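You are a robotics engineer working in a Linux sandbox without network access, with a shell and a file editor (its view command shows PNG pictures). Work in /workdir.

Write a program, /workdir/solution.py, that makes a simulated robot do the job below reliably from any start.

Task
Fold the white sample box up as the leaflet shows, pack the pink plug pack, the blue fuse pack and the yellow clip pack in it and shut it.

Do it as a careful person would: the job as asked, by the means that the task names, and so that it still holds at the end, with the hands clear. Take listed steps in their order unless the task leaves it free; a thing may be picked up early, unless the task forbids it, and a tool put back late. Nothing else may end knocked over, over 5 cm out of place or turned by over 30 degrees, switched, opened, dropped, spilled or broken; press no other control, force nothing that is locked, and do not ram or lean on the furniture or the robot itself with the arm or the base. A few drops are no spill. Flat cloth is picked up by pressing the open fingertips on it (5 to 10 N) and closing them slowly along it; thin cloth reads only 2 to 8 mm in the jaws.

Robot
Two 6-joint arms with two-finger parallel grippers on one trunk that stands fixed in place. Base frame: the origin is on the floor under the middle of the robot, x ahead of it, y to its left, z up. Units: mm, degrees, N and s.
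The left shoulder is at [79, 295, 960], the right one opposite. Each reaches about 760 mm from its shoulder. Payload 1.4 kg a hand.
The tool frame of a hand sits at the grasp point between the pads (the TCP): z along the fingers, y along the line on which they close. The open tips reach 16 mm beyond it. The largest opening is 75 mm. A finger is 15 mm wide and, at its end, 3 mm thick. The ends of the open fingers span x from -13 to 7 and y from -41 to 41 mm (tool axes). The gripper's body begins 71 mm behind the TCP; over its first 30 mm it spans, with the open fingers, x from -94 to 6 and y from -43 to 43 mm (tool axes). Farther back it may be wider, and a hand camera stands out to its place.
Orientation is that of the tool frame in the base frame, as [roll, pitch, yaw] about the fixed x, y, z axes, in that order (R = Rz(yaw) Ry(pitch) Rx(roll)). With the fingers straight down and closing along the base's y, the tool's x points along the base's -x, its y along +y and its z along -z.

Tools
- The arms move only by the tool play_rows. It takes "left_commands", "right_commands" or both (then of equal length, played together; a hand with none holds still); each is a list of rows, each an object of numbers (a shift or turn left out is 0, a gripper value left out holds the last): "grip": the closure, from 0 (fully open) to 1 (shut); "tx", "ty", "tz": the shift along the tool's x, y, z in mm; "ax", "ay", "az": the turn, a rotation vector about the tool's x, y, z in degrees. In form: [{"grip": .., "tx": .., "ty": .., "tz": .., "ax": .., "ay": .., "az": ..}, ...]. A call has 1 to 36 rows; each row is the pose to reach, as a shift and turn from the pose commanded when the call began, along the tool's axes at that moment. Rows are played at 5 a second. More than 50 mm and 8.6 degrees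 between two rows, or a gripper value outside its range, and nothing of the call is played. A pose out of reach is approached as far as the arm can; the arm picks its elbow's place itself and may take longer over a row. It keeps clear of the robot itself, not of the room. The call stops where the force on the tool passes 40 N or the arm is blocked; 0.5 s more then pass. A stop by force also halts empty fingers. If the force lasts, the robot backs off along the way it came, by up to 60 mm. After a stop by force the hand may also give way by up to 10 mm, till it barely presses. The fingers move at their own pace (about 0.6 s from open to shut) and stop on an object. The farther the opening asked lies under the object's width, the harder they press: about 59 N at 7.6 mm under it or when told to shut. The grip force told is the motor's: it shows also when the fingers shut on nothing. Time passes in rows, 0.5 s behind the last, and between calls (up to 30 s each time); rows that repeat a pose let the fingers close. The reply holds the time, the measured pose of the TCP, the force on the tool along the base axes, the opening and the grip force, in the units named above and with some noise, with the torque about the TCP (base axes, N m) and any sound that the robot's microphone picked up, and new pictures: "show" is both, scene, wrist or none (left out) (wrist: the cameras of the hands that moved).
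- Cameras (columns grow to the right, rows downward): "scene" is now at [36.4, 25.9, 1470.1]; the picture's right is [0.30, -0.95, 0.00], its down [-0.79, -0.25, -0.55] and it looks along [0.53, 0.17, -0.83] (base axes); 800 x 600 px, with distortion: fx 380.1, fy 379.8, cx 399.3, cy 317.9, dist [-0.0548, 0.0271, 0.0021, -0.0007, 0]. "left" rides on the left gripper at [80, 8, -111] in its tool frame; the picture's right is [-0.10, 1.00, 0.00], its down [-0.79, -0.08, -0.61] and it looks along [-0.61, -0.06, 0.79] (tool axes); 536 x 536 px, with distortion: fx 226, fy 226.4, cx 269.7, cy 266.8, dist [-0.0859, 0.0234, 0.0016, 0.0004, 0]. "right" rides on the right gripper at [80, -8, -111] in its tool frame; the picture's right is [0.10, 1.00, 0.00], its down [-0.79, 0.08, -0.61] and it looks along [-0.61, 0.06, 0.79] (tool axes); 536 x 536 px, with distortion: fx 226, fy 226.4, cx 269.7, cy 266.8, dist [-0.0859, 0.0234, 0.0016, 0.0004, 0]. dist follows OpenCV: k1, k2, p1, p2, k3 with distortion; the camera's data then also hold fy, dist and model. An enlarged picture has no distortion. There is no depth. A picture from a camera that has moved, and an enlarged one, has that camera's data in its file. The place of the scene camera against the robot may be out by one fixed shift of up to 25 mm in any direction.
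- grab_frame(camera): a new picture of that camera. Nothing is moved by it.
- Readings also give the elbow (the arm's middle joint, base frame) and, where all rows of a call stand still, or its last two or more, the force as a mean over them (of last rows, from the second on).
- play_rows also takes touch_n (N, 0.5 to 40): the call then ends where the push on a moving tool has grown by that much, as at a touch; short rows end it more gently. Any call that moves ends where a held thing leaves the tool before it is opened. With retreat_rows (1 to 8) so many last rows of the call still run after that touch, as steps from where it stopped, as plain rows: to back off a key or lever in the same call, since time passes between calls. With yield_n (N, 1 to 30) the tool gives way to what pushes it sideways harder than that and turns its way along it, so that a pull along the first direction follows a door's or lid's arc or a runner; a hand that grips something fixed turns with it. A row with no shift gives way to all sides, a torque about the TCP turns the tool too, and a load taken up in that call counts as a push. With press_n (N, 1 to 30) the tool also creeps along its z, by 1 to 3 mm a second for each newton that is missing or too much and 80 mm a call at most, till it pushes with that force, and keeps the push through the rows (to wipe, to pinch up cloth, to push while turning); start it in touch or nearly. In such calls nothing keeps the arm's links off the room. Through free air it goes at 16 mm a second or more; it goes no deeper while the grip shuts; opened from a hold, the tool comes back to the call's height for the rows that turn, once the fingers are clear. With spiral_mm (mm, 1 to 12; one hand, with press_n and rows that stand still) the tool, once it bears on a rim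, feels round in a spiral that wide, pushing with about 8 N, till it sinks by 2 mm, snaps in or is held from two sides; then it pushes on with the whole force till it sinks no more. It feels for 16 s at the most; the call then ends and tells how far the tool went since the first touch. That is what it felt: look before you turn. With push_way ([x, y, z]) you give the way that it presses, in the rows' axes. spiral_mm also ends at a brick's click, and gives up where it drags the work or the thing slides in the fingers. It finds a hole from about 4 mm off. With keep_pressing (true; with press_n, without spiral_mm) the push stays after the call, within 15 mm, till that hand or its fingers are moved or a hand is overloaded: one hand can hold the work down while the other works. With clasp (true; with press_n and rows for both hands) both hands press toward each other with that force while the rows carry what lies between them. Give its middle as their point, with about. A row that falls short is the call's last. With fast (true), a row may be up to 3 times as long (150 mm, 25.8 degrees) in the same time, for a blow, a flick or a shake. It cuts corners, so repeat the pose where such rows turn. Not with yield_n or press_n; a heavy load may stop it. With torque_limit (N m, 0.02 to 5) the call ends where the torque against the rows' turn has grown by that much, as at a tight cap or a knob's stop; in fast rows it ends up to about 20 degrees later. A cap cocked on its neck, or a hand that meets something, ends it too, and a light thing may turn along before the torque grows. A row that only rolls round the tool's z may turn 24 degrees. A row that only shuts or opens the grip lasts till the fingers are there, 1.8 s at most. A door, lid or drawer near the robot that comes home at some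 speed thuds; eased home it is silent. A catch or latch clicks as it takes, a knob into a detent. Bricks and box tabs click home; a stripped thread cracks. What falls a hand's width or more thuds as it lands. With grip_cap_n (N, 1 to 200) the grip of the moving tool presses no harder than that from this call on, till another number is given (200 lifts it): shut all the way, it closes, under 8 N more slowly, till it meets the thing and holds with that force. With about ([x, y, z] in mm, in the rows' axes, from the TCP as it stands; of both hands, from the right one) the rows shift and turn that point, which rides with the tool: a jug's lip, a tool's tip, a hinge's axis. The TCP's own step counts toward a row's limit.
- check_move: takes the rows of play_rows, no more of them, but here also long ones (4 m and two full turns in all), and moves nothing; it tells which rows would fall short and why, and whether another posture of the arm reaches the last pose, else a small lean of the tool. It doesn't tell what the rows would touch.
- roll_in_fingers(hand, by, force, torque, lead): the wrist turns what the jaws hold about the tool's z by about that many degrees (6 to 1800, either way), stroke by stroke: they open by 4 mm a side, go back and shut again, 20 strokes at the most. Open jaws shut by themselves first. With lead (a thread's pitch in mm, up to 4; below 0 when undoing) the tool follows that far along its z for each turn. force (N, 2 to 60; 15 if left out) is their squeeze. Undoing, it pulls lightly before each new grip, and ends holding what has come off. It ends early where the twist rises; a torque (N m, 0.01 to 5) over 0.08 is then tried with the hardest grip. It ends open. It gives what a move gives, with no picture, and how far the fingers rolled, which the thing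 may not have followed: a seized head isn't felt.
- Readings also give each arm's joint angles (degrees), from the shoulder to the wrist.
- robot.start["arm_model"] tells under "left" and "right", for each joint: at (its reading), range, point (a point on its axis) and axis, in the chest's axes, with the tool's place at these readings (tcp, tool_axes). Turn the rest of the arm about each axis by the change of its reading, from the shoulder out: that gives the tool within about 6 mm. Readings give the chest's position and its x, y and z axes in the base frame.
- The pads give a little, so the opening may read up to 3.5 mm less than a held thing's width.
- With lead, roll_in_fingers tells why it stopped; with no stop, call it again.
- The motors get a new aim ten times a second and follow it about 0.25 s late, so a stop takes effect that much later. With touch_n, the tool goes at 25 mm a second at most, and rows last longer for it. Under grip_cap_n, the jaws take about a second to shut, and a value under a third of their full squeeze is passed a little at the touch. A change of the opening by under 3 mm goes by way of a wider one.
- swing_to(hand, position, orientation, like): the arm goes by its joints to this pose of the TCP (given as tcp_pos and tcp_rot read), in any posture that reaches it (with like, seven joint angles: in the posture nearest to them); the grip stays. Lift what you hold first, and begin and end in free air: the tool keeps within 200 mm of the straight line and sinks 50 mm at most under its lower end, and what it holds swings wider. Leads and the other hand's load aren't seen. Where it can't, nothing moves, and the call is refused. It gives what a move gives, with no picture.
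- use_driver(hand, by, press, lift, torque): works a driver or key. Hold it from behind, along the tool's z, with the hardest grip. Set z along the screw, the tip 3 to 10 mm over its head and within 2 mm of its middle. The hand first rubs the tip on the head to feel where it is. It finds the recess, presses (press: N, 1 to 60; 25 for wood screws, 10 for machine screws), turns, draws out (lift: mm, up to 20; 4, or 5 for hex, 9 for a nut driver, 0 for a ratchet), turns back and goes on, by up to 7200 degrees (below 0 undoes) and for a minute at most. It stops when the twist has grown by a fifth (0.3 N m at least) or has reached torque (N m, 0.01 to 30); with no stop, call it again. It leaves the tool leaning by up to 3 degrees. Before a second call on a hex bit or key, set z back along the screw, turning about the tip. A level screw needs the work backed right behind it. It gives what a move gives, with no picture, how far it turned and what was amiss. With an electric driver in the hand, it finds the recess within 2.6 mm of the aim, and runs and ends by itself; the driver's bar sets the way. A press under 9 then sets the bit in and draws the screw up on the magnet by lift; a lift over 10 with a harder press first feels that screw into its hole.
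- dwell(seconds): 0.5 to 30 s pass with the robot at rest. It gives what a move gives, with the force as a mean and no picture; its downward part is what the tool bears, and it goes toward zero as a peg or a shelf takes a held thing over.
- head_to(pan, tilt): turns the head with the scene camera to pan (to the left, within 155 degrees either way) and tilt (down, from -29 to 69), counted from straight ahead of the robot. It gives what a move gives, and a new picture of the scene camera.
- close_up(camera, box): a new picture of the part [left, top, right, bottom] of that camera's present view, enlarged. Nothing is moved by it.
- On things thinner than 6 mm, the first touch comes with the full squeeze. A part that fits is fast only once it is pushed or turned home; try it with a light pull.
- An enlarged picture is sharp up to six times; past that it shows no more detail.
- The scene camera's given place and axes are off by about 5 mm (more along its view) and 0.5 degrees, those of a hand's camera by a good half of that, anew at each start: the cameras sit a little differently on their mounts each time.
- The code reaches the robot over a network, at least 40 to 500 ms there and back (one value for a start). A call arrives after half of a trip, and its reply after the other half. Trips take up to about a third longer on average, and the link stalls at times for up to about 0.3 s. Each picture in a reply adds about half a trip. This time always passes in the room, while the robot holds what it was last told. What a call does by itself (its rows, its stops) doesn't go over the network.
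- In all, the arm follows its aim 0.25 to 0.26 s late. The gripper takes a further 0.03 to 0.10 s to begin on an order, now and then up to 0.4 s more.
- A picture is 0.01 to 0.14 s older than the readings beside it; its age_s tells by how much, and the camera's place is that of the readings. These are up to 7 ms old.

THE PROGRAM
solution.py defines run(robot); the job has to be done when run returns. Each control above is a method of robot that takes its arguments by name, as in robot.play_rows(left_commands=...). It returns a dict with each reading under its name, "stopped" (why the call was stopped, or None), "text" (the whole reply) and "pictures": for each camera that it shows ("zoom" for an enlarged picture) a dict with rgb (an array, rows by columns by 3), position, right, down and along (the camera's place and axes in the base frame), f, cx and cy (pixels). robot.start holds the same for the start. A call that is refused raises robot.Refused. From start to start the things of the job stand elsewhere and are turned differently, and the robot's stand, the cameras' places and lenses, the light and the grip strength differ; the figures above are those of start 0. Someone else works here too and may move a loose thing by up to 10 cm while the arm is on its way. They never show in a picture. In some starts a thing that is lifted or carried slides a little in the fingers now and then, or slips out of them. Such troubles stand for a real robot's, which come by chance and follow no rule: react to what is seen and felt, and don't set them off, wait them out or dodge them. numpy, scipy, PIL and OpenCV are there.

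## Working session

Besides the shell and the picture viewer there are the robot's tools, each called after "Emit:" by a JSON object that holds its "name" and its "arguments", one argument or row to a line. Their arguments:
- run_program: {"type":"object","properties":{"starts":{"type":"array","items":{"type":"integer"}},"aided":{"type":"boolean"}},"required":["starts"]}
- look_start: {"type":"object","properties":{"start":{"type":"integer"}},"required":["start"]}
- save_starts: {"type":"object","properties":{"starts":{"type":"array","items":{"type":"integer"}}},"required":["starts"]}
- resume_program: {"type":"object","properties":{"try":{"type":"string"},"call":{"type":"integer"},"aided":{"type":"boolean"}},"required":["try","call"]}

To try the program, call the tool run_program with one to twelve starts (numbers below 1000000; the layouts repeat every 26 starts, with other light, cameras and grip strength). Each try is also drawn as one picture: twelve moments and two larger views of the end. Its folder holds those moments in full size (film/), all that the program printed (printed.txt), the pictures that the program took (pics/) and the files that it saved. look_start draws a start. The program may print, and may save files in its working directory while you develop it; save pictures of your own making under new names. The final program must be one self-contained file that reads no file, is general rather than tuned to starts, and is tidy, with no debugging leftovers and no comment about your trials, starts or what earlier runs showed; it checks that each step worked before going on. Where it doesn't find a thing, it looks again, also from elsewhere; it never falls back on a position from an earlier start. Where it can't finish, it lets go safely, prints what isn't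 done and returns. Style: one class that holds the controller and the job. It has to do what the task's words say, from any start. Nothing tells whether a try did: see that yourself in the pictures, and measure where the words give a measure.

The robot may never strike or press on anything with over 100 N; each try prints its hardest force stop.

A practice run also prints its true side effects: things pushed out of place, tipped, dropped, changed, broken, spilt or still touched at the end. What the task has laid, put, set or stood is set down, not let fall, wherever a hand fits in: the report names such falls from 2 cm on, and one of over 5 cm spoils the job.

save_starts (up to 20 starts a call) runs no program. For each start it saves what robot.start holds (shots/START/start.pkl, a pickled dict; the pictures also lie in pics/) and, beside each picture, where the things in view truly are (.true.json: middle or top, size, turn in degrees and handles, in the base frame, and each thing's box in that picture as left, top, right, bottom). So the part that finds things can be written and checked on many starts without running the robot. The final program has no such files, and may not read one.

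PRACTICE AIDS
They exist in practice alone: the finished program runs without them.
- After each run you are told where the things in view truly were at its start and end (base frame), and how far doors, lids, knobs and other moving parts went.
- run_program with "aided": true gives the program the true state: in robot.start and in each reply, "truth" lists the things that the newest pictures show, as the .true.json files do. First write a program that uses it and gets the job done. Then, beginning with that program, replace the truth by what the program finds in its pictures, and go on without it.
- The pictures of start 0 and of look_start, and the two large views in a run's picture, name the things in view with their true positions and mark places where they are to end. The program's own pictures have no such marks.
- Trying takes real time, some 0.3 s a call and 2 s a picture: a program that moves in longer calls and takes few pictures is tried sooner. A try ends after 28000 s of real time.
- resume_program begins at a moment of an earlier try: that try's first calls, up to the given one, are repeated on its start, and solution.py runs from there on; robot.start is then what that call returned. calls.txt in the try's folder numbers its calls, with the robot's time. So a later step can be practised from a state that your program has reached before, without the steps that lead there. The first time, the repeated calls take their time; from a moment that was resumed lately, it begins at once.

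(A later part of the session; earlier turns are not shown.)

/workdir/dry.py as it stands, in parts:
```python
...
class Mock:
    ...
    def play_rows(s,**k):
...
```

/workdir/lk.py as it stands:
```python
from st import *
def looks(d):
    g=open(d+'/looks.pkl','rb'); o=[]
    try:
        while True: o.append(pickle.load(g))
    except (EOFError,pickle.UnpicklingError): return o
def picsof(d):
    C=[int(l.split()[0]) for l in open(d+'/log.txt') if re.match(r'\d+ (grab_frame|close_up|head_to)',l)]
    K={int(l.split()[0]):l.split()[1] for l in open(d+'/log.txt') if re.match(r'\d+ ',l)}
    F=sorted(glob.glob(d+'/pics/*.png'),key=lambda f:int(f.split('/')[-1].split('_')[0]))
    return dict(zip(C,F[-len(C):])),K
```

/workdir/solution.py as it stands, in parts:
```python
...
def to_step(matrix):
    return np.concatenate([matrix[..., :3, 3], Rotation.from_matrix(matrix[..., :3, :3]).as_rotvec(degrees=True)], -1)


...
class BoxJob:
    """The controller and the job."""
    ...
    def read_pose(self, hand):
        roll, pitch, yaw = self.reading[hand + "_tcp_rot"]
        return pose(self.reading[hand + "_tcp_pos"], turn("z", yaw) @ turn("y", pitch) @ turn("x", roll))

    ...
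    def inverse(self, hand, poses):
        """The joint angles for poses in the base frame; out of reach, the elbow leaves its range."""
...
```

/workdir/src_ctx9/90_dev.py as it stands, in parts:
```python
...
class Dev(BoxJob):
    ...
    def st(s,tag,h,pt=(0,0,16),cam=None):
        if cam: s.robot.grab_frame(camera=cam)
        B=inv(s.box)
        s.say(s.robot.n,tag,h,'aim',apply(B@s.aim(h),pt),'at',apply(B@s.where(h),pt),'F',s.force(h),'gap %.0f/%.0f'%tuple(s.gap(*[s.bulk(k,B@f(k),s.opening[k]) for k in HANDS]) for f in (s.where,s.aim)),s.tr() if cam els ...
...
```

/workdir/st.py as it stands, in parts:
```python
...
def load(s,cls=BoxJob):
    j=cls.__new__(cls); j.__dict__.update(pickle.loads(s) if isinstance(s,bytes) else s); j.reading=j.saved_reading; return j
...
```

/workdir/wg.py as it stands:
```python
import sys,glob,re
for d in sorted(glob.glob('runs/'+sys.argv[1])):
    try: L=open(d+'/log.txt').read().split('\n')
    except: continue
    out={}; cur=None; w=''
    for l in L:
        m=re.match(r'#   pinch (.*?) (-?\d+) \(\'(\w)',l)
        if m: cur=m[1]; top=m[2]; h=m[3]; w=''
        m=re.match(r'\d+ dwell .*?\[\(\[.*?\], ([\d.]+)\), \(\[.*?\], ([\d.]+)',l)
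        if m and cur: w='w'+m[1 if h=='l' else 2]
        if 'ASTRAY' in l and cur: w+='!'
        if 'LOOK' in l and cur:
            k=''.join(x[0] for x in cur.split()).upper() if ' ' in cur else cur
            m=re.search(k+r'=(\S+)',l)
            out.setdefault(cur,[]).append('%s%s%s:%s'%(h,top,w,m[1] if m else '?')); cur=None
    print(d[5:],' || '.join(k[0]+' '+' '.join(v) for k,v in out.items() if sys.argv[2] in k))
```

View /workdir/runs/079_start139/film.png

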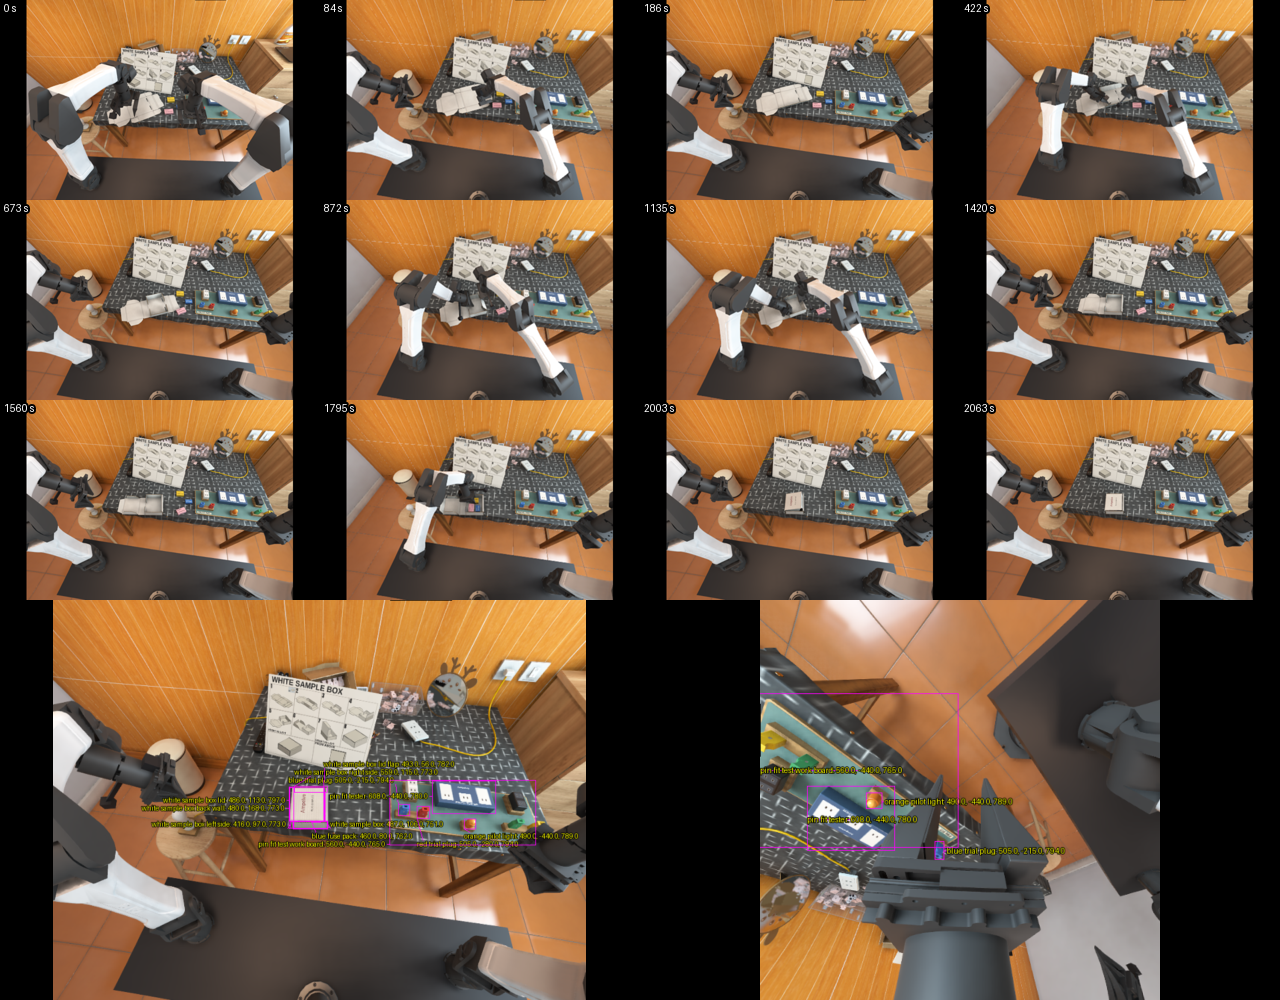

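```bash
cd /workdir; python3 wg.py '079_*' wing | cut -c1-200; ./tl 079_start139 30 | cut -c1-220 | tail -24
```

```text
079_start107 n l30:32/34 l30w11.9:94/96 || f l30:25/26 l30w11.5:92/93
079_start109 n l30:23/26 l30w10.6:95/97 || f l30:2/0 l30:3/2 l30:22/18 l30:80/80 l30w12.5:94/94
079_start116 n l30:31/32 l30w12.1:92/93 || f l30:2/1 l30:2/1 l30:11/8 l30:35/35 l30w12.1:96/96
079_start130 n l30:27/28 l30w11.5:92/93 || f l30:10/11 l30:34/35 l30w12.5:94/95
079_start131 n l30:31/33 l30w12.2:94/94 || f l30:25/22 l30w11.4:93/93
079_start132 n l30:31/32 l30w12.5:92/94 || f l30:30/33 l30w11.5:94/96
079_start133 n l30:28/31 l30w11.1:94/96 || f l30:3/1 l30:26/24 l30w11.5:94/95
079_start134 n l30:20/22 l30:85/86 l30w11.5:100/98 || f l30:7/1 l30:5/0 l30:4/0 l30:15/10 l30:38/36 l30w12.3:95/96
079_start136 n l30:26/27 l30w11.5:94/95 || f l30:8/7 l30:28/32 l30w10.7:94/95
079_start139 n l30:29/31 l30w11.0:97/97 || f l30:2/1 l30:2/1 l30:30/29 l30w11.0:94/95
079_start141 n l30:31/32 l30w12.1:94/95 || f l30:4/1 l30:30/28 l30w12.1:85/85 l30w12.5:94/95
079_start83 n l30:13/15 l30:82/83 l30w11.5:96/97 || f l30:2/0 l30:6/4 l30:32/32 l30w12.0:95/96
 == r [-3.3 27 0 0 0 0 ]  | 857 r [6.3 -56.7 56.8] F [2 1 1] w27 b0 l-0 
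859 r [5.5 -58.7 30.9] F [2 2 0] w27 b0 l-0  | 861 r [5.2 -58.6 28.7] F [-1 -1 0] w9 b0 l0 
 off [0.4 -0.7 -2 ]  | == r [3.4 31 -14 0 0 -1.5]
863 r [8.7 -64.5 37.6] F [2 2 -1] w9 b-0 l0 f54 tilt 14  | == l [122 45 -45 0 0 -1.5]
866 l [4.6 243.1 10.8] F [-1 -0 2] w0 l0 f54 tilt 14  | 868 l [7.3 192.2 13.5] F [2 0 -1] w0 l-0 f54 tilt 14
870 l [6.9 184.1 50.5] F [4 1 -1] w0 b3 l2 f54 tilt 14  | off [0.1 -1.4 4.9]
 == r [-3.3 27 0 0 0 12 ]  | 872 r [7.2 -59.1 29.9] F [-2 -2 -1] w9 l12 f53 
874 r [3.5 -58.5 23.9] F [1 -0 16] w9 l12 f53  | off [0.3 -2.5 -6.8]
 == l [140 55 -45 0 0 0]  | 876 l [6.8 164.8 80.9] F [2 3 -1] w0 l13 f53 
878 l [7.4 136.6 101.4] F [1 1 1] w0 b44 l13 f53  | 880 l [4.3 105.1 96 ] F [1 2 0] w0 b57 l11 f53 
882 l [3.3 69.5 100.7] F [1 1 -0] w0 b78 l10 f53  | 884 l [4.6 48.5 100.5] F [-0 1 1] w0 b91 l9 f53 
886 l [5 114.2 94.2] F [-2 -1 0] w0 b59 l3 f53  | 888 l [6.2 151.1 71.1] F [-1 -0 0] w0 b43 l2 f53 
890 l [6.2 203.2 56.7] F [1 -0 1] w0 l2 f53  | off [1.1 -0.7 1.2]
 == r [-17 62 0 27 0 0]  | 892 r [7 -60.1 31.3] F [0 0 -0] w9 l1 f53 
894 r [6.7 -57.3 32.8] F [-1 -1 -0] w27 l1 f53  | 896 r [6 -59.8 52.7] F [-3 -1 -1] w27 l1 f53 
```

```bash
cd /workdir; ./tf 079_start107 272 312 100; echo; ./tf 079_start107 349 383 100; echo; ./tf 079_start83 284 312 100
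```

```text
273 r [4.7 -106.7 43.1][-1 -1 -1] w0 f50 r12 i2 E90 88 S92 92 | 275 r [5.1 -105.1 45.2][0 0 -0] w0 f50 r12 i2 E90 88 S92 92 
277 r [5.6 -94.2 52.3][1 -0 -1] w10 f59 r12 i2 E90 89 S92 92 | 279 r [5.7 -83.3 57.2][4 -1 0] w18 f74 r12 i2 E90 89 S92 92 
281 r [5 -71.2 60.2][-4 -2 0] w24 f88 r12 i2 E90 90 S92 92 | off [-4.1 -1.1 3.5]
 == r [-1.5 57.9 -22 24 3.7 1.4] | 283 r [4.3 -64.8 58.3][-3 -3 0] w24 f91 r20 i4 E90 90 S92 92 
 == r [-6 55.6 -22 24 3.1 2.6] | 285 r [4 -66.7 53.3][1 -3 4] w24 f91 r21 i5 E90 90 S92 92 
 == r [-7.2 54.7 -22 24 3.8 3.9] | 287 r [3.7 -68.4 49.2][-2 -5 3] w24 f91 r19 i3 E90 90 S92 92 
 == r [-8.5 53.3 -22 24 4.2 5.6] | 289 r [3 -68 47][-1 -6 7] w24 f91 r19 i2 E90 90 S92 92 
 == r [-10.2 51 -22 24 3.7 7.6] | 291 r [3 -68.3 46 ][-2 -4 11] w24 f91 r19 i2 E90 90 S92 92 
 == r [-10.8 49.9 -22 24 3.6 9.3] | 293 r [2.8 -68.1 45.6][1 -5 14] w24 f91 r19 i2 E90 90 S92 92 
 == r [-11.1 49.3 -22 24 3.7 10.9] | 295 r [2.4 -68.4 44.7][-1 -5 15] w24 f91 r20 i2 E90 90 S92 92 
 == r [-11.5 48.1 -22 24 3.1 12.6] | 297 r [2.5 -69.4 44 ][-1 -4 18] w24 f91 r20 i2 E90 90 S92 92 
 == r [-11.7 47.4 -22 24 2.8 14.2] | 299 r [2.2 -69.7 43.4][-3 -5 18] w24 f91 r20 i2 E90 90 S92 92 
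 == r [-11.9 46.3 -22 24 2.2 15.8] | 301 r [2.6 -70 43.4][-2 -5 16] w24 f91 r20 i2 E90 90 S92 92 
 == r [-11.9 46.5 -22 24 2.3 17.3] | 303 r [2.6 -70.1 43.4][-2 -4 18] w24 f91 r20 i2 E90 90 S92 92 
 == r [-11.9 46.6 -22 24 2.6 18.8] | 305 r [2.6 -70.1 43.4][-1 -3 17] w24 f91 r20 i2 E90 90 S92 92 
 == r [-16.6 47.2 -20 24 2.3 9 ] | 307 r [2.9 -68.2 45.7][-4 -6 12] w24 f91 r20 i2 E90 90 S92 92 
 == r [-24.7 6 0 28.2 1 4 ] | 312 r [4.5 -66.3 49.6][-3 -6 1] w23 f91 r19 i2 E91 90 S90 90 

350 r [1.7 -94.7 31.6][-0 -1 0] w20 f56 r20 i2 E90 87 S92 90 | 352 r [4.2 -82 40.3][0 -1 -0] w20 f73 r20 i2 E90 88 S92 90 
354 r [4.9 -67.8 45.6][3 -2 -1] w20 f88 r20 i2 E90 90 S92 90 | 356 r [5.7 -63.3 46.8][-1 -3 -2] w29 f91 r29 i3 E90 90 S92 90 
358 r [7.4 -61.3 47 ][-1 -3 0] w29 f91 r30 i4 E90 90 S92 90 | 360 r [12.4 -53.9 52.7][4 -5 -1] w29 f91 r36 i6 E90 90 S92 90 
362 r [12.1 -48.7 53.9][1 -5 4] w22 f91 r48 i8 E90 90 S92 90 | 364 r [11 -47.6 49.6][2 -2 7] w22 f91 r62 i8 E90 90 S92 90 
 off [-7 4.8 7.8] | == r [-16.5 6 0 20 1 4 ]
369 r [11.2 -39.2 54.6][-2 -3 2] w22 f91 r63 i6 E90 90 S88 88 | 373 r [9.6 -34.5 47.6][-1 -2 11] w18 f91 r82 i6 E92 90 S89 89 
375 r [11.1 -38.8 47 ][-1 1 14] w20 f90 r84 i4 E92 91 S89 89 | 377 r [12.5 -47.5 46.4][-3 0 14] w20 f79 r95 i5 E89 89 S89 89 
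379 r [12.5 -48 46.2][-3 0 15] w20 f78 r95 i5 E89 89 S89 89 | 381 r [12.5 -48.5 46.1][-3 0 16] w20 f77 r96 i5 E89 89 S89 90 
383 r [12.3 -49 45.2][-5 -0 18] w20 f76 r97 i5 E89 89 S90 90 | 383 ASTRAY Astray something was in the right hand's way

284 r [3.7 -57.3 41.8][-1 -3 11] w24 f90 r70 i25 E90 90 S92 89 | == r [-12.2 43 -22 24 2.2 9.8]
286 r [4.3 -57.6 41.2][-1 -3 12] w24 f90 r73 i26 E90 90 S92 89 | == r [-12.2 42.6 -22 24 2.2 11.3]
287 | 1 (right hand): the arm was blocked (hand on something outside); the commanded                                                                             288 r [11.2 -50.8 44.1][-0 -1 3] w24 f87 r82 i17 E89 89 S88 88 
290 l [-4.8 23 35.1][3 -1 18] w52 f87 r81 i17 E90 89 S92 88 | 291  9 (right hand): the arm was blocked (hand on something outside); the commanded po
292 r [9.4 -46.3 41.5][-0 0 2] w24 f86 r88 i20 E89 89 S89 88 | 294 l [-4.5 25 33.9][4 -1 20] w53 f86 r88 i20 E90 89 S92 89 
295 | 9 (right hand): the arm was blocked (hand on something outside); the commanded p                                                                           296 r [13.2 -41.4 44.8][-1 1 1] w24 f85 r81 i18 E89 89 S88 87 
298 l [-3.2 24.4 34.3][4 -0 18] w52 f85 r81 i18 E89 89 S92 87 | 299  10 (right hand): the arm was blocked (hand on something outside); the commanded 
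300 r [17.3 -44.1 48.1][-1 -0 2] w24 f76 r79 i18 E88 88 S86 85 | 302 l [-1.4 25.1 33.9][2 0 20] w51 f75 r79 i18 E89 88 S91 86 
 == r [-12 46.1 -22 24 2.2 12.8] | 303  10 (right hand): the arm was blocked (hand on something outside); the commanded 
304 r [20.6 -52.6 50.8][-0 -1 2] w24 f62 r76 i17 E87 84 S84 79 | 306 l [-1 26.1 34.6][3 1 21] w51 f62 r75 i17 E87 84 S88 81 
307 | 10 (right hand): the arm was blocked (hand on something outside); the commanded                                                                            308 r [7.7 -92.7 14.6][-0 -1 -1] w24 f22 r64 i13 E87 80 S86 79 
310 l [-0.1 28.4 33.3][0 2 24] w51 f25 r62 i13 E87 80 S87 80 | 312 r [-9.1 -90 5.1][2 -5 7] w24 f28 r61 i13 E87 80 S87 80 
312 ASTRAY Astray the front wall's end would not turn over | 
```

```bash
cd /workdir; cat > /tmp/e.py <<'E'
import glob,pickle,re,numpy as np
from solution import *
def states(d):
    f=open(d+'/states.pkl','rb')
    while True:
        try: n,s=pickle.load(f)
        except EOFError: return
        yield n,pickle.loads(s)
for d in sorted(glob.glob('runs/07[789]_*')):
    T=open(d+'/log.txt').read()
    # push_over calls
    ns={}
    for m in re.finditer(r'follow right \[ *\S+ +\S+ +-22\.? +2[49]\.? +(\S+) +(\S+?) *\]\n(\d+) play_rows(.*)',T): ns[int(m[3])]=(np.hypot(float(m[1]),float(m[2])),'blocked' in m[4])
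    out=[]
    for n,s in states(d):
        if n not in ns: continue
        j=BoxJob.__new__(BoxJob); j.__dict__.update(s); j.reading=s['saved_reading']; h='right'
        P=j.read_pose(h); st=to_step(inv(P)@j.command[h]); e=j.aimed[h]-j.inverse(h,P)
        if ns[n][1]: out.append('BLOCK%.0f'%ns[n][0]); break
        out.append('%.0fN %.0fmm %.0fdeg %s'%(ns[n][0],norm(st[:3]),norm(st[3:]),e.round(1)))
    print(d[5:],re.findall(r'way front.* (-?\d+)\n',T)[-1],*out[-2:] if 'BLOCK' in out[-1] else out[-1:])
E
PYTHONPATH=$PYTHONPATH:. python3 /tmp/e.py
```

```text
077_start30 32 9N 69mm 12deg [ 0.2  2.8  1.6  6.6 -0.  -0.9]
077_start60 8 9N 42mm 8deg [ 0.1  1.4  1.3  4.1  1.4 -0.8]
077_start78 8 9N 51mm 9deg [-0.   2.2  1.5  4.4  1.  -0.7]
077_start79 28 8N 64mm 10deg [ 0.6  3.3  1.8  3.9  0.6 -0.8]
077_start80 8 9N 38mm 7deg [ 0.5  2.   1.3  2.9  1.9 -0.7]
077_start81 28 8N 63mm 10deg [ 0.7  3.1  1.9  4.6  1.3 -0.7]
077_start83 32 8N 64mm 10deg [ 0.2  2.6  1.7  5.6 -0.2 -0.5]
077_start84 24 9N 70mm 11deg [ 0.5  3.4  1.7  5.2  0.7 -1. ]
077_start85 8 9N 42mm 7deg [ 0.3  2.   1.6  2.3  1.7 -0.6]
077_start87 24 7N 53mm 8deg [ 0.5  2.6  1.9  2.6  1.8 -0.6]
077_start89 32 8N 63mm 11deg [ 0.5  2.5  1.8  5.8 -0.2 -0.9]
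077_start90 32 8N 63mm 10deg [ 0.   2.3  1.8  5.7 -0.2 -0.9]
078_start104 8 12N 79mm 13deg [ 0.3  4.3  2.3  5.1  2.8 -0.4]
078_start105 28 12N 93mm 16deg [ 0.6  4.6  2.5  7.9  1.8 -0.8]
078_start106 12 12N 63mm 11deg [ 0.6  4.   1.6  4.   4.3 -1.4]
078_start107 24 13N 101mm 16deg [ 0.9  5.3  3.1  7.   3.5 -0.9]
078_start108 32 12N 103mm 16deg [ 0.8  4.9  2.8  7.6  0.9 -0.8]
078_start110 12 12N 83mm 13deg [ 0.3  4.5  2.3  5.1  2.2 -0.9]
078_start111 8 13N 70mm 12deg [ 0.6  4.1  2.5  3.6  4.5 -1.1]
078_start112 8 12N 61mm 11deg [ 0.3  3.2  2.3  4.1  3.1 -0.8]
078_start113 20 12N 83mm 12deg [ 0.9  4.9  2.6  4.2  3.6 -1. ]
078_start114 8 12N 69mm 11deg [ 0.2  3.4  2.5  4.1  3.  -1.3]
078_start115 28 10N 76mm 12deg [ 0.7  3.5  2.3  5.6 -0.  -0.8] BLOCK10
078_start83 32 16N 110mm 18deg [ 0.1  5.   3.2  8.6  1.3 -1.3]
079_start107 32 19N 103mm 15deg [ 1.5  5.9  3.3  5.   2.4 -0.8]
079_start109 32 10N 90mm 14deg [ 0.4  3.8  2.7  7.2  0.5 -1. ]
079_start116 28 10N 84mm 13deg [ 0.7  3.7  3.1  5.4  1.7 -0.9]
079_start130 8 13N 90mm 15deg [ 0.2  5.3  2.6  5.7  2.6 -0.7]
079_start131 28 12N 95mm 16deg [ 0.5  4.7  2.6  7.5  1.7 -1.1]
079_start132 8 10N 53mm 8deg [ 0.5  3.3  2.   1.9  3.4 -1. ]
079_start133 28 10N 80mm 13deg [ 0.3  3.6  2.5  6.   1.6 -1.2]
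079_start134 32 10N 87mm 15deg [ 0.5  3.7  2.1  8.2  0.3 -0.9]
079_start136 24 12N 90mm 14deg [ 0.6  4.3  2.8  6.2  2.3 -1.1]
079_start139 24 19N 106mm 15deg [ 1.6  6.8  3.8  3.   4.1 -1. ]
079_start141 24 11N 86mm 15deg [ 0.7  4.5  2.2  7.   1.  -1.1]
079_start83 32 10N 93mm 15deg [ 0.5  4.4  2.7  6.7  0.  -0.9] BLOCK12
```

```bash
cd /workdir; awk '/way lid/{c++} c>=3' runs/079_start139/log.txt | grep '^#' | grep -v 'glance' | sed 's/back=/b/; s/lid=/l/; s/flap=/f/; s/  */ /g; s/follow \(.\).*\[/== \1 [/' | cut -c3-90 | paste - - | expand -t 80 | sed 's/   */ | /'
```

```text
way lid ('right', 'front', 1) 32 | way lid ('left', 'back', -1) -8
== r [-3.3 27. 0. 0. 0. 0. ] | 912 r [ 6. -57.9 57. ] F [0. 0. 0.] w27 b42 l1 NW=96 
914 r [ 5.4 -58.4 30. ] F [2. 1. 0.] w27 b42 l1 NW=96 | 916 r [ 5.7 -58.8 29.2] F [1. 0. 1.] w9 b42 l1 NW=96 
off [ 0.6 -0.2 -1.6] | == r [-3.3 27. 0. 0. 0. 12. ]
918 r [ 5.7 -58.9 29.1] F [1. 1. 1.] w9 b42 l1 NW=96 | 920 r [ 2.2 -59.3 23.9] F [-0. -0. 15.] w9 b42 l1 NW=96 
off [ 1.1 -3.7 -6.8] | == l [-28 124 -42 0 2 1]
923 l [ 6.1 173.7 57.2] F [ 1. 1. -1.] w0 b42 l1 f53 NW=96 FW=95 | 925 l [ 5. 147.8 90.7] F [-0. -0. -0.] w0 b48 l1 f53 NW=96 FW=95 
927 l [ 3.9 115.3 114.9] F [ 2. 1. -1.] w0 b63 l3 f53 NW=96 FW=95 | 929 l [ 5.9 65.7 129.9] F [-0. -0. -0.] w0 b84 l6 f53 NW=96 FW=95 
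931 l [ 7.1 35.9 127. ] F [-1. 2. 2.] w0 b91 l16 f53 NW=96 FW=95 | off [ 1.9 -1.6 2.5]
== r [-11.2 51.3 -48. 22. 1.5 0. ] | 933 r [ 4.8 -56. 30.1] F [-3. -3. -0.] w9 b91 l17 f53 NW=96 FW=95 
935 r [ 6.2 -52.3 32.7] F [-3. -4. 0.] w24 b91 l14 f53 NW=96 FW=95 | 937 r [ 4.4 -50.5 38.4] F [ 0. 0. -1.] w28 b91 l14 f53 NW=96 FW=95 
939 r [ 3.9 -49.8 47.5] F [ 2. -1. 0.] w38 b91 l13 f53 NW=96 FW=95 | 941 r [ 4.6 -54.8 51.7] F [ 0. -0. 0.] w36 b91 l14 f53 NW=96 FW=95 
943 r [ 3.8 -57.5 47.3] F [ 0. -1. 1.] w22 b91 l16 f53 NW=96 FW=95 | off [-2.9 -2.1 1.6]
== l [-70 92 -28 0 1 2] | 945 l [ 5.8 6.7 109.9] F [-1. 1. 0.] w0 b91 l39 f53 NW=96 FW=95 
947 l [ 5.5 -9. 92.3] F [-3. 1. 0.] w0 b91 l55 f53 NW=96 FW=95 | off [-0.8 0. -0.3]
== r [-36. 112.9 -33. 34. 1.3 2.2] | 949 r [ 5.4 -92. 58.2] F [ 2. 1. -0.] w22 b91 l55 f53 NW=96 FW=95 
951 r [ 5.3 -103.8 103.2] F [-0. -0. -1.] w22 b91 l55 f53 NW=96 FW=95 | 953 r [ 4.6 -53.1 130.3] F [-1. 0. -1.] w34 b91 l55 f53 NW=96 FW=95 
955 r [ 4.7 -47.8 115.6] F [-0. -0. 0.] w34 b91 l55 f53 NW=96 FW=95 | 957 r [ 6.1 -47.2 116.1] F [-1. -2. 0.] w34 b91 l55 f53 NW=96 FW=95 
959 r [ 3.5 -42.5 101.4] F [-1. -1. 1.] w35 b91 l58 f68 NW=96 FW=95 | off [ 0.7 -2.4 -5.3]
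== l [12 0 -8 0 0 15] | 961 l [ 5.5 -0.8 110.4] F [ 1. -0. -1.] w0 b90 l58 f68 NW=96 FW=95 
963 l [ 7.8 91. 102.1] F [ 1. -1. -0.] w0 b90 l58 f68 NW=96 FW=95 | 965 l [ 4.5 92.1 9.1] F [ 2. -0. 0.] w0 b90 l58 f68 NW=96 FW=95 
967 l [ 6. 73.8 4.4] F [3. 1. 0.] w0 b90 l58 f68 NW=96 FW=95 | 969 l [ 4.4 74.9 0.1] F [0. 1. 7.] w0 b90 l58 f68 NW=96 FW=95 
971 l [ 3.4 75.8 -2.4] F [ 2. 1. 18.] w0 b90 l58 f68 NW=96 FW=95 | off [ 2.2 2.1 -3.1]
tuck play 1.2 | == r [-35.5 70.6 -51.5 27. 4.4 2. ]
973 r [ -1.4 -36.8 89.9] F [-2. -1. 1.] w35 b90 l62 f75 NW=96 FW=95 | 975 r [ -0.9 -36.5 90.8] F [-0. -1. 1.] w35 b90 l62 f76 NW=96 FW=95 
977 r [ -0.5 -34.9 95.4] F [-1. -1. 1.] w35 b90 l59 f76 NW=96 FW=95 | 979 r [ 1.2 -33.8 98.1] F [-3. -1. 1.] w35 b89 l58 f78 NW=96 FW=95 
981 r [ 2.8 -30.5 94. ] F [ 1. -1. 2.] w30 b89 l59 f90 NW=96 FW=95 | 983 r [ 2.7 -31.5 91.9] F [-1. -2. 2.] w30 b89 l60 f90 NW=96 FW=95 
985 r [ 3. -31.8 91.9] F [-1. -2. 2.] w30 b89 l60 f90 NW=96 FW=95 | 987 r [ 3.2 -32.4 91.9] F [-1. -1. 2.] w30 b89 l60 f90 NW=96 FW=95 
989 r [ 3.5 -33.5 86.7] F [-1. -2. 1.] w27 b89 l64 f91 NW=96 FW=95 | 991 r [ 3.6 -33.8 85.4] F [-1. -2. 1.] w27 b89 l64 f91 NW=96 FW=95 
993 r [ 3.9 -34.3 83.9] F [-0. -2. 2.] w27 b89 l65 f91 NW=96 FW=95 | 995 r [ 4.7 -32.9 75.5] F [-1. -2. 2.] w27 b89 l69 f100 NW=96 FW=95 
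997 r [ 6.8 -33.5 71. ] F [-3. -3. 2.] w27 b89 l71 f104 NW=96 FW=95 | 999 r [ 7.1 -33.5 70.9] F [-1. -2. 2.] w27 b89 l71 f104 NW=96 FW=95 
1001 r [ 7.5 -33.6 70.4] F [ 0. -2. 1.] w27 b89 l72 f104 NW=96 FW=95 | 1003 r [ 7.4 -33.5 70.1] F [ 0. -1. 1.] w27 b89 l72 f104 NW=96 FW=95 
1005 r [ 7.4 -36.1 64.4] F [ 2. -1. -0.] w27 b89 l75 f102 NW=96 FW=95 | off [-1.2 1.5 2.1]
== r [-40.5 75. 0. 34. 0. 0. ] | 1007 r [ 6.4 -38.3 62.4] F [ 2. -0. 1.] w31 b89 l77 f96 NW=96 FW=95 
1009 r [ 7.2 -40.5 62. ] F [-3. -1. 2.] w34 b89 l78 f96 NW=96 FW=95 | 1011 r [ 6.8 -39.4 61.8] F [ 0. -0. 4.] w34 b89 l78 f96 NW=96 FW=95 
1013 r [ 7.8 -39.3 61.3] F [-0. 1. 4.] w34 b89 l78 f95 NW=96 FW=95 | 1015 r [ 8.8 -39.1 60.4] F [1. 1. 6.] w34 b89 l78 f95 NW=96 FW=95 
1017 r [ 10.8 -32.5 61.4] F [-5. -2. 8.] w34 b89 l78 f95 NW=96 FW=95 | 1019 r [ 9.3 -32.2 60.8] F [-3. -1. 15.] w34 b89 l79 f95 NW=101 FW=95 
1021 r [ 10.3 -29.5 67.8] F [-1. -1. 2.] w34 b88 l79 f94 NW=102 FW=95 | 1023 r [ 6.9 -37.9 82.6] F [-2. -2. 0.] w34 b86 l79 f92 NW=99 FW=95 
off [-0.1 1. 3.9] | == l [ 30 100 -12 0 0 0]
1025 l [ 6.3 72.3 8. ] F [-1. 1. -1.] w0 b85 l79 f92 NW=98 FW=95 | 1027 l [ 6.4 72.4 7.2] F [0. 0. 1.] w0 b85 l79 f92 NW=98 FW=95 
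1029 l [ 6.7 73.1 6.3] F [0. 1. 1.] w0 b85 l79 f91 NW=98 FW=95 | 1031 l [ 3.2 92.5 3.9] F [ 2. -1. 0.] w0 b85 l79 f91 NW=98 FW=95 
1033 l [ 4.3 92.2 5.8] F [-0. -1. -1.] w0 b85 l79 f91 NW=98 FW=95 | 1035 l [ 5. 91.9 7.5] F [ 0. -1. 0.] w0 b85 l79 f91 NW=98 FW=95 
1037 l [ 5.8 91.9 100. ] F [-1. 0. -1.] w0 b85 l79 f91 NW=98 FW=95 | off [ 0.3 -0.3 -0.7]
1043 LOOK t1996/2578/280 0.58 0.6 0.36 c0.40 [-77.6 -11.6 -19.1] b87/85 l77/79 NFE=100/9 | way lid ('right', 'front', 1) 32
way lid ('left', 'back', -1) -8 | == r [-40.5 75. 0. 34. 0. 0. ]
1047 r [ 7.5 -37. 64.2] F [-1. -0. 6.] w34 b86 l81 f92 NW=98 | 1049 r [ 5.8 -36.2 62.5] F [-3. -2. 14.] w34 b86 l81 f92 NW=102 
1051 r [ 9.3 -35.3 68.8] F [-1. -1. 2.] w34 b86 l81 f92 NW=105 | 1053 r [ 7. -38.7 83.1] F [-2. -2. -0.] w34 b86 l80 f92 NW=104 
off [0.7 1.1 4.4] | 1058 LOOK t2025/2615/287 0.56 0.57 0.42 c0.36 [-78.8 -11.2 -19. ] b87/86 l78/80 FS=82/89
way lid ('right', 'front', 1) 32 | way lid ('left', 'back', -1) -8
== r [-40.5 75. 0. 34. 0. 0. ] | 1062 r [ 5.8 -37.4 62.6] F [ 0. -0. 9.] w34 b86 l82 f92 NW=106 
1064 r [ 3.2 -40.4 46.9] F [-2. -1. 13.] w34 b88 l91 f88 NW=140 | 1066 r [ 7.8 -38. 54.2] F [-3. -1. 0.] w34 b87 l91 f87 NW=138 
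1068 r [ 6.7 -38.2 81.4] F [-1. -1. 1.] w34 b87 l91 f87 NW=138 | off [0.2 0.8 2.7]
1073 LOOK t2054/2657/295 0.63 0.64 0.61 c0.46 [-75.9 -12.8 -18.6] b87/87 l91/91 NFE=100/ | 
```

```bash
cd /workdir; grep -n 'LOOK\|  pack\|carry' runs/079_start139/log.txt | tail -26 | cut -c1-130; ls runs/079_start139 runs/079_start139/pics | sed -n '1,12p'; ls runs/079_start139/pics | tail -4; cat pk.py; grep -n "def pic" -A6 *.py | head -20
```

```text
1162:# 773   pack yell  (array([ 105.7, -188.4,   86.5]), array([55, 40, 19]))
1164:# 774   pack blue  (array([  33.5, -244.4,   88.8]), array([50, 30, 18]))
1165:# 774   pack yell  (array([ 105.5, -188.4,   86.2]), array([55, 40, 19]))
1166:#   carry blue fuse pack right 30 lean 25 [   0. -125. -150.]
1170:# 776   pack blue 20 (array([  32.4, -244.1,   89.9]), array([50, 30, 18]))
1213:# 798 LOOK t1699/2140/252 0.78  [-83.3  -7.6 -18. ]  
1215:# 799   pack blue  (array([   1.9, -124.3, -152.1]), array([50, 30, 18]))
1216:# 799   pack yell  (array([ 105.6, -188.3,   86.2]), array([55, 40, 19]))
1217:#   carry blue fuse pack left 50 lean 18 [-26. -23. 180.]
1221:# 801   pack blue 20 (array([   2.6, -125.4, -152.8]), array([50, 30, 18]))
1246:# 814 LOOK t1727/2169/255 0.75  [-84.3  -7.8 -18.3]  
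1248:# 815   pack blue  (array([ -27.8,  -22.5, -178.9]), array([50, 30, 18]))
1249:# 815   pack yell  (array([ 107.5, -187.3,   86.5]), array([55, 40, 19]))
1251:# 816   pack yell  (array([ 107.2, -187.4,   86.6]), array([55, 40, 19]))
1252:#   carry yellow clip pack right 55 lean 37 [   0. -125.   30.]
1256:# 818   pack yell 20 (array([ 103.6, -188.7,   87.5]), array([55, 40, 19]))
1279:# 830 LOOK t1765/2209/265 0.76  [-84.4  -7.8 -18.3]  
1281:# 831   pack yell  (array([   1.2, -124.8,   28.5]), array([55, 40, 19]))
1282:#   carry yellow clip pack left 40 lean 6 [ 36.   3. -90.]
1286:# 833   pack yell 20 (array([   4.7, -125.8,   28.4]), array([55, 40, 19]))
1318:# 850 LOOK t1806/2252/267 0.76  [-77.5  -8.8 -19.4]  
1320:# 851   pack yell  (array([ 33.8,   0.6, -89. ]), array([55, 40, 19]))
1414:# 905 LOOK t1870/2357/272 0.72 0.42 c0.49 [-77.3 -12.7 -19.3] back=43/42 lid=1/1 
1643:# 1043 LOOK t1996/2578/280 0.58 0.6 0.36 c0.40 [-77.6 -11.6 -19.1] back=87/85 lid=77/79 NFE=100/90 
1671:# 1058 LOOK t2025/2615/287 0.56 0.57 0.42 c0.36 [-78.8 -11.2 -19. ] back=87/86 lid=78/80 FS=82/89 NFE=100/90 NW=97/104 
1699:# 1073 LOOK t2054/2657/295 0.63 0.64 0.61 c0.46 [-75.9 -12.8 -18.6] back=87/87 lid=91/91 NFE=100/90 NBE=100/89 NW=97/138 
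runs/079_start139:
calls.txt
film
film.png
log.txt
looks.pkl
pics
printed.txt
solution.py
states.pkl

runs/079_start139/pics:
996_right.json
996_right.png
998_right.json
998_right.png
import sys,glob,re,numpy as np
for d in sorted(glob.glob('runs/'+sys.argv[1])):
    L=open(d+'/log.txt').read()
    if 'way lid' not in L: continue
    o=[]
    for n in ('pink','blue','yell'):
        c=re.findall(r'carry %s.* (left|right) (\d+) lean (\d+) \[(.*)\]'%n,L)[-1]; g=np.array(c[3].split(),float)
        p=np.array(re.findall(r'pack %s +\(array\(\[(.*?)\]'%n,L)[-1].split(','),float)
        e=p-g; e[2]=(e[2]+90)%180-90
        o.append('%s%s L%2s (%3.0f %3.0f) e %4.1f %4.1f %4.1f'%(c[0][0],c[1],c[2],*g[:2],*e))
    print('%-7s'%(d[5:8]+d[14:]),' | '.join(o))
lk.py:7:def picsof(d):
lk.py-8-    C=[int(l.split()[0]) for l in open(d+'/log.txt') if re.match(r'\d+ (grab_frame|close_up|head_to)',l)]
lk.py-9-    K={int(l.split()[0]):l.split()[1] for l in open(d+'/log.txt') if re.match(r'\d+ ',l)}
lk.py-10-    F=sorted(glob.glob(d+'/pics/*.png'),key=lambda f:int(f.split('/')[-1].split('_')[0]))
lk.py-11-    return dict(zip(C,F[-len(C):])),K
--
st.py:17:def pic(d,n):
st.py-18-    C=[int(l.split()[0]) for l in open(d+'/log.txt') if re.match(r'\d+ (grab_frame|close_up|head_to)',l)]; F=sorted(glob.glob(d+'/pics/*.png'),key=lambda f:int(f.split('/')[-1].split('_')[0]))
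st.py-19-    f=F[-len(C):][C.index(n)]; p=json.load(open(f[:-3]+'json')); p['rgb']=cv2.imread(f)[...,::-1]; return p,f.split('_')[-1][:-4]
st.py-20-def draw(j,view,f=None,span=1.5):
st.py-21-    im=np.ascontiguousarray(view[0]['rgb'][...,::-1]); P=j.box_edges(view,span)[0]
st.py-22-    for u in j.project(view[0],view[1],apply(j.box,P.mean(1))): cv2.circle(im,(int(u[0]*16),int(u[1]*16)),20,(0,0,255),-1,cv2.LINE_AA,4)
st.py-23-    if f: cv2.imwrite(f,im)
```

```bash
cd /workdir; sed -n '1286,1318p' runs/079_start139/log.txt | grep '^#' | cut -c1-80 | paste - -; cat > /tmp/e.py <<'E'
from lk import *
d='runs/079_start139'
P,K=picsof(d)
ims=[]
for l in looks(d):
    if l['n'] in (814,850,905):
        c=l['views'][0][1][0]; im=cv2.imread(P[c]); ims.append(cv2.resize(im,(520,int(520*im.shape[0]/im.shape[1]))))
h=max(i.shape[0] for i in ims)
cv2.imwrite('/tmp/m.png',np.hstack([np.pad(i,((0,h-i.shape[0]),(0,0),(0,0))) for i in ims]))
E
PYTHONPATH=$PYTHONPATH:. python3 /tmp/e.py
```

```text
# 833   pack yell 20 (array([   4.7, -125.8,   28.4]), array([55, 40, 19]))	# 834     l [   3.1 -129.1   28.1] F [-2.  4.  1.] w58  
# 835     l [   3.4 -122.8   22.1] F [-4.  3. -0.] w58  	# 836     l [   5.7 -125.2   28.4] F [ 2. -0. -0.] w58  
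# 837     l [   6.8 -124.5    7. ] F [ 1. -1.  0.] w58  	# 838     l [   6.2 -122.8    2. ] F [-1.  1.  0.] w39  
# 840     l [35.6  0.7 63. ] F [ 3. -1. -0.] w39  	# 841   glance 0.82 [2.1 0.5 0.4]
# 842     l [35.5  0.9 62.7] F [ 1. -1.  0.] w39  	# 843     l [35.1  1.9 32.9] F [ 1. -0.  0.] w39  
# 844     l [34.8  2.6 29. ] F [-4.  1.  0.] w39  	# 845     l [36.1 -0.8 31.6] F [ 1. -1. -0.] w39  
# 846     l [38.  -0.6  4.9] F [0. 0. 0.] w39  	# 847     l [38.1 -0.5  4.9] F [-2.  1.  0.] w39  
# 848     l [38.3  0.  60.3] F [-0.  0. -1.] w49  	# 850 LOOK t1806/2252/267 0.76  [-77.5  -8.8 -19.4]  
```

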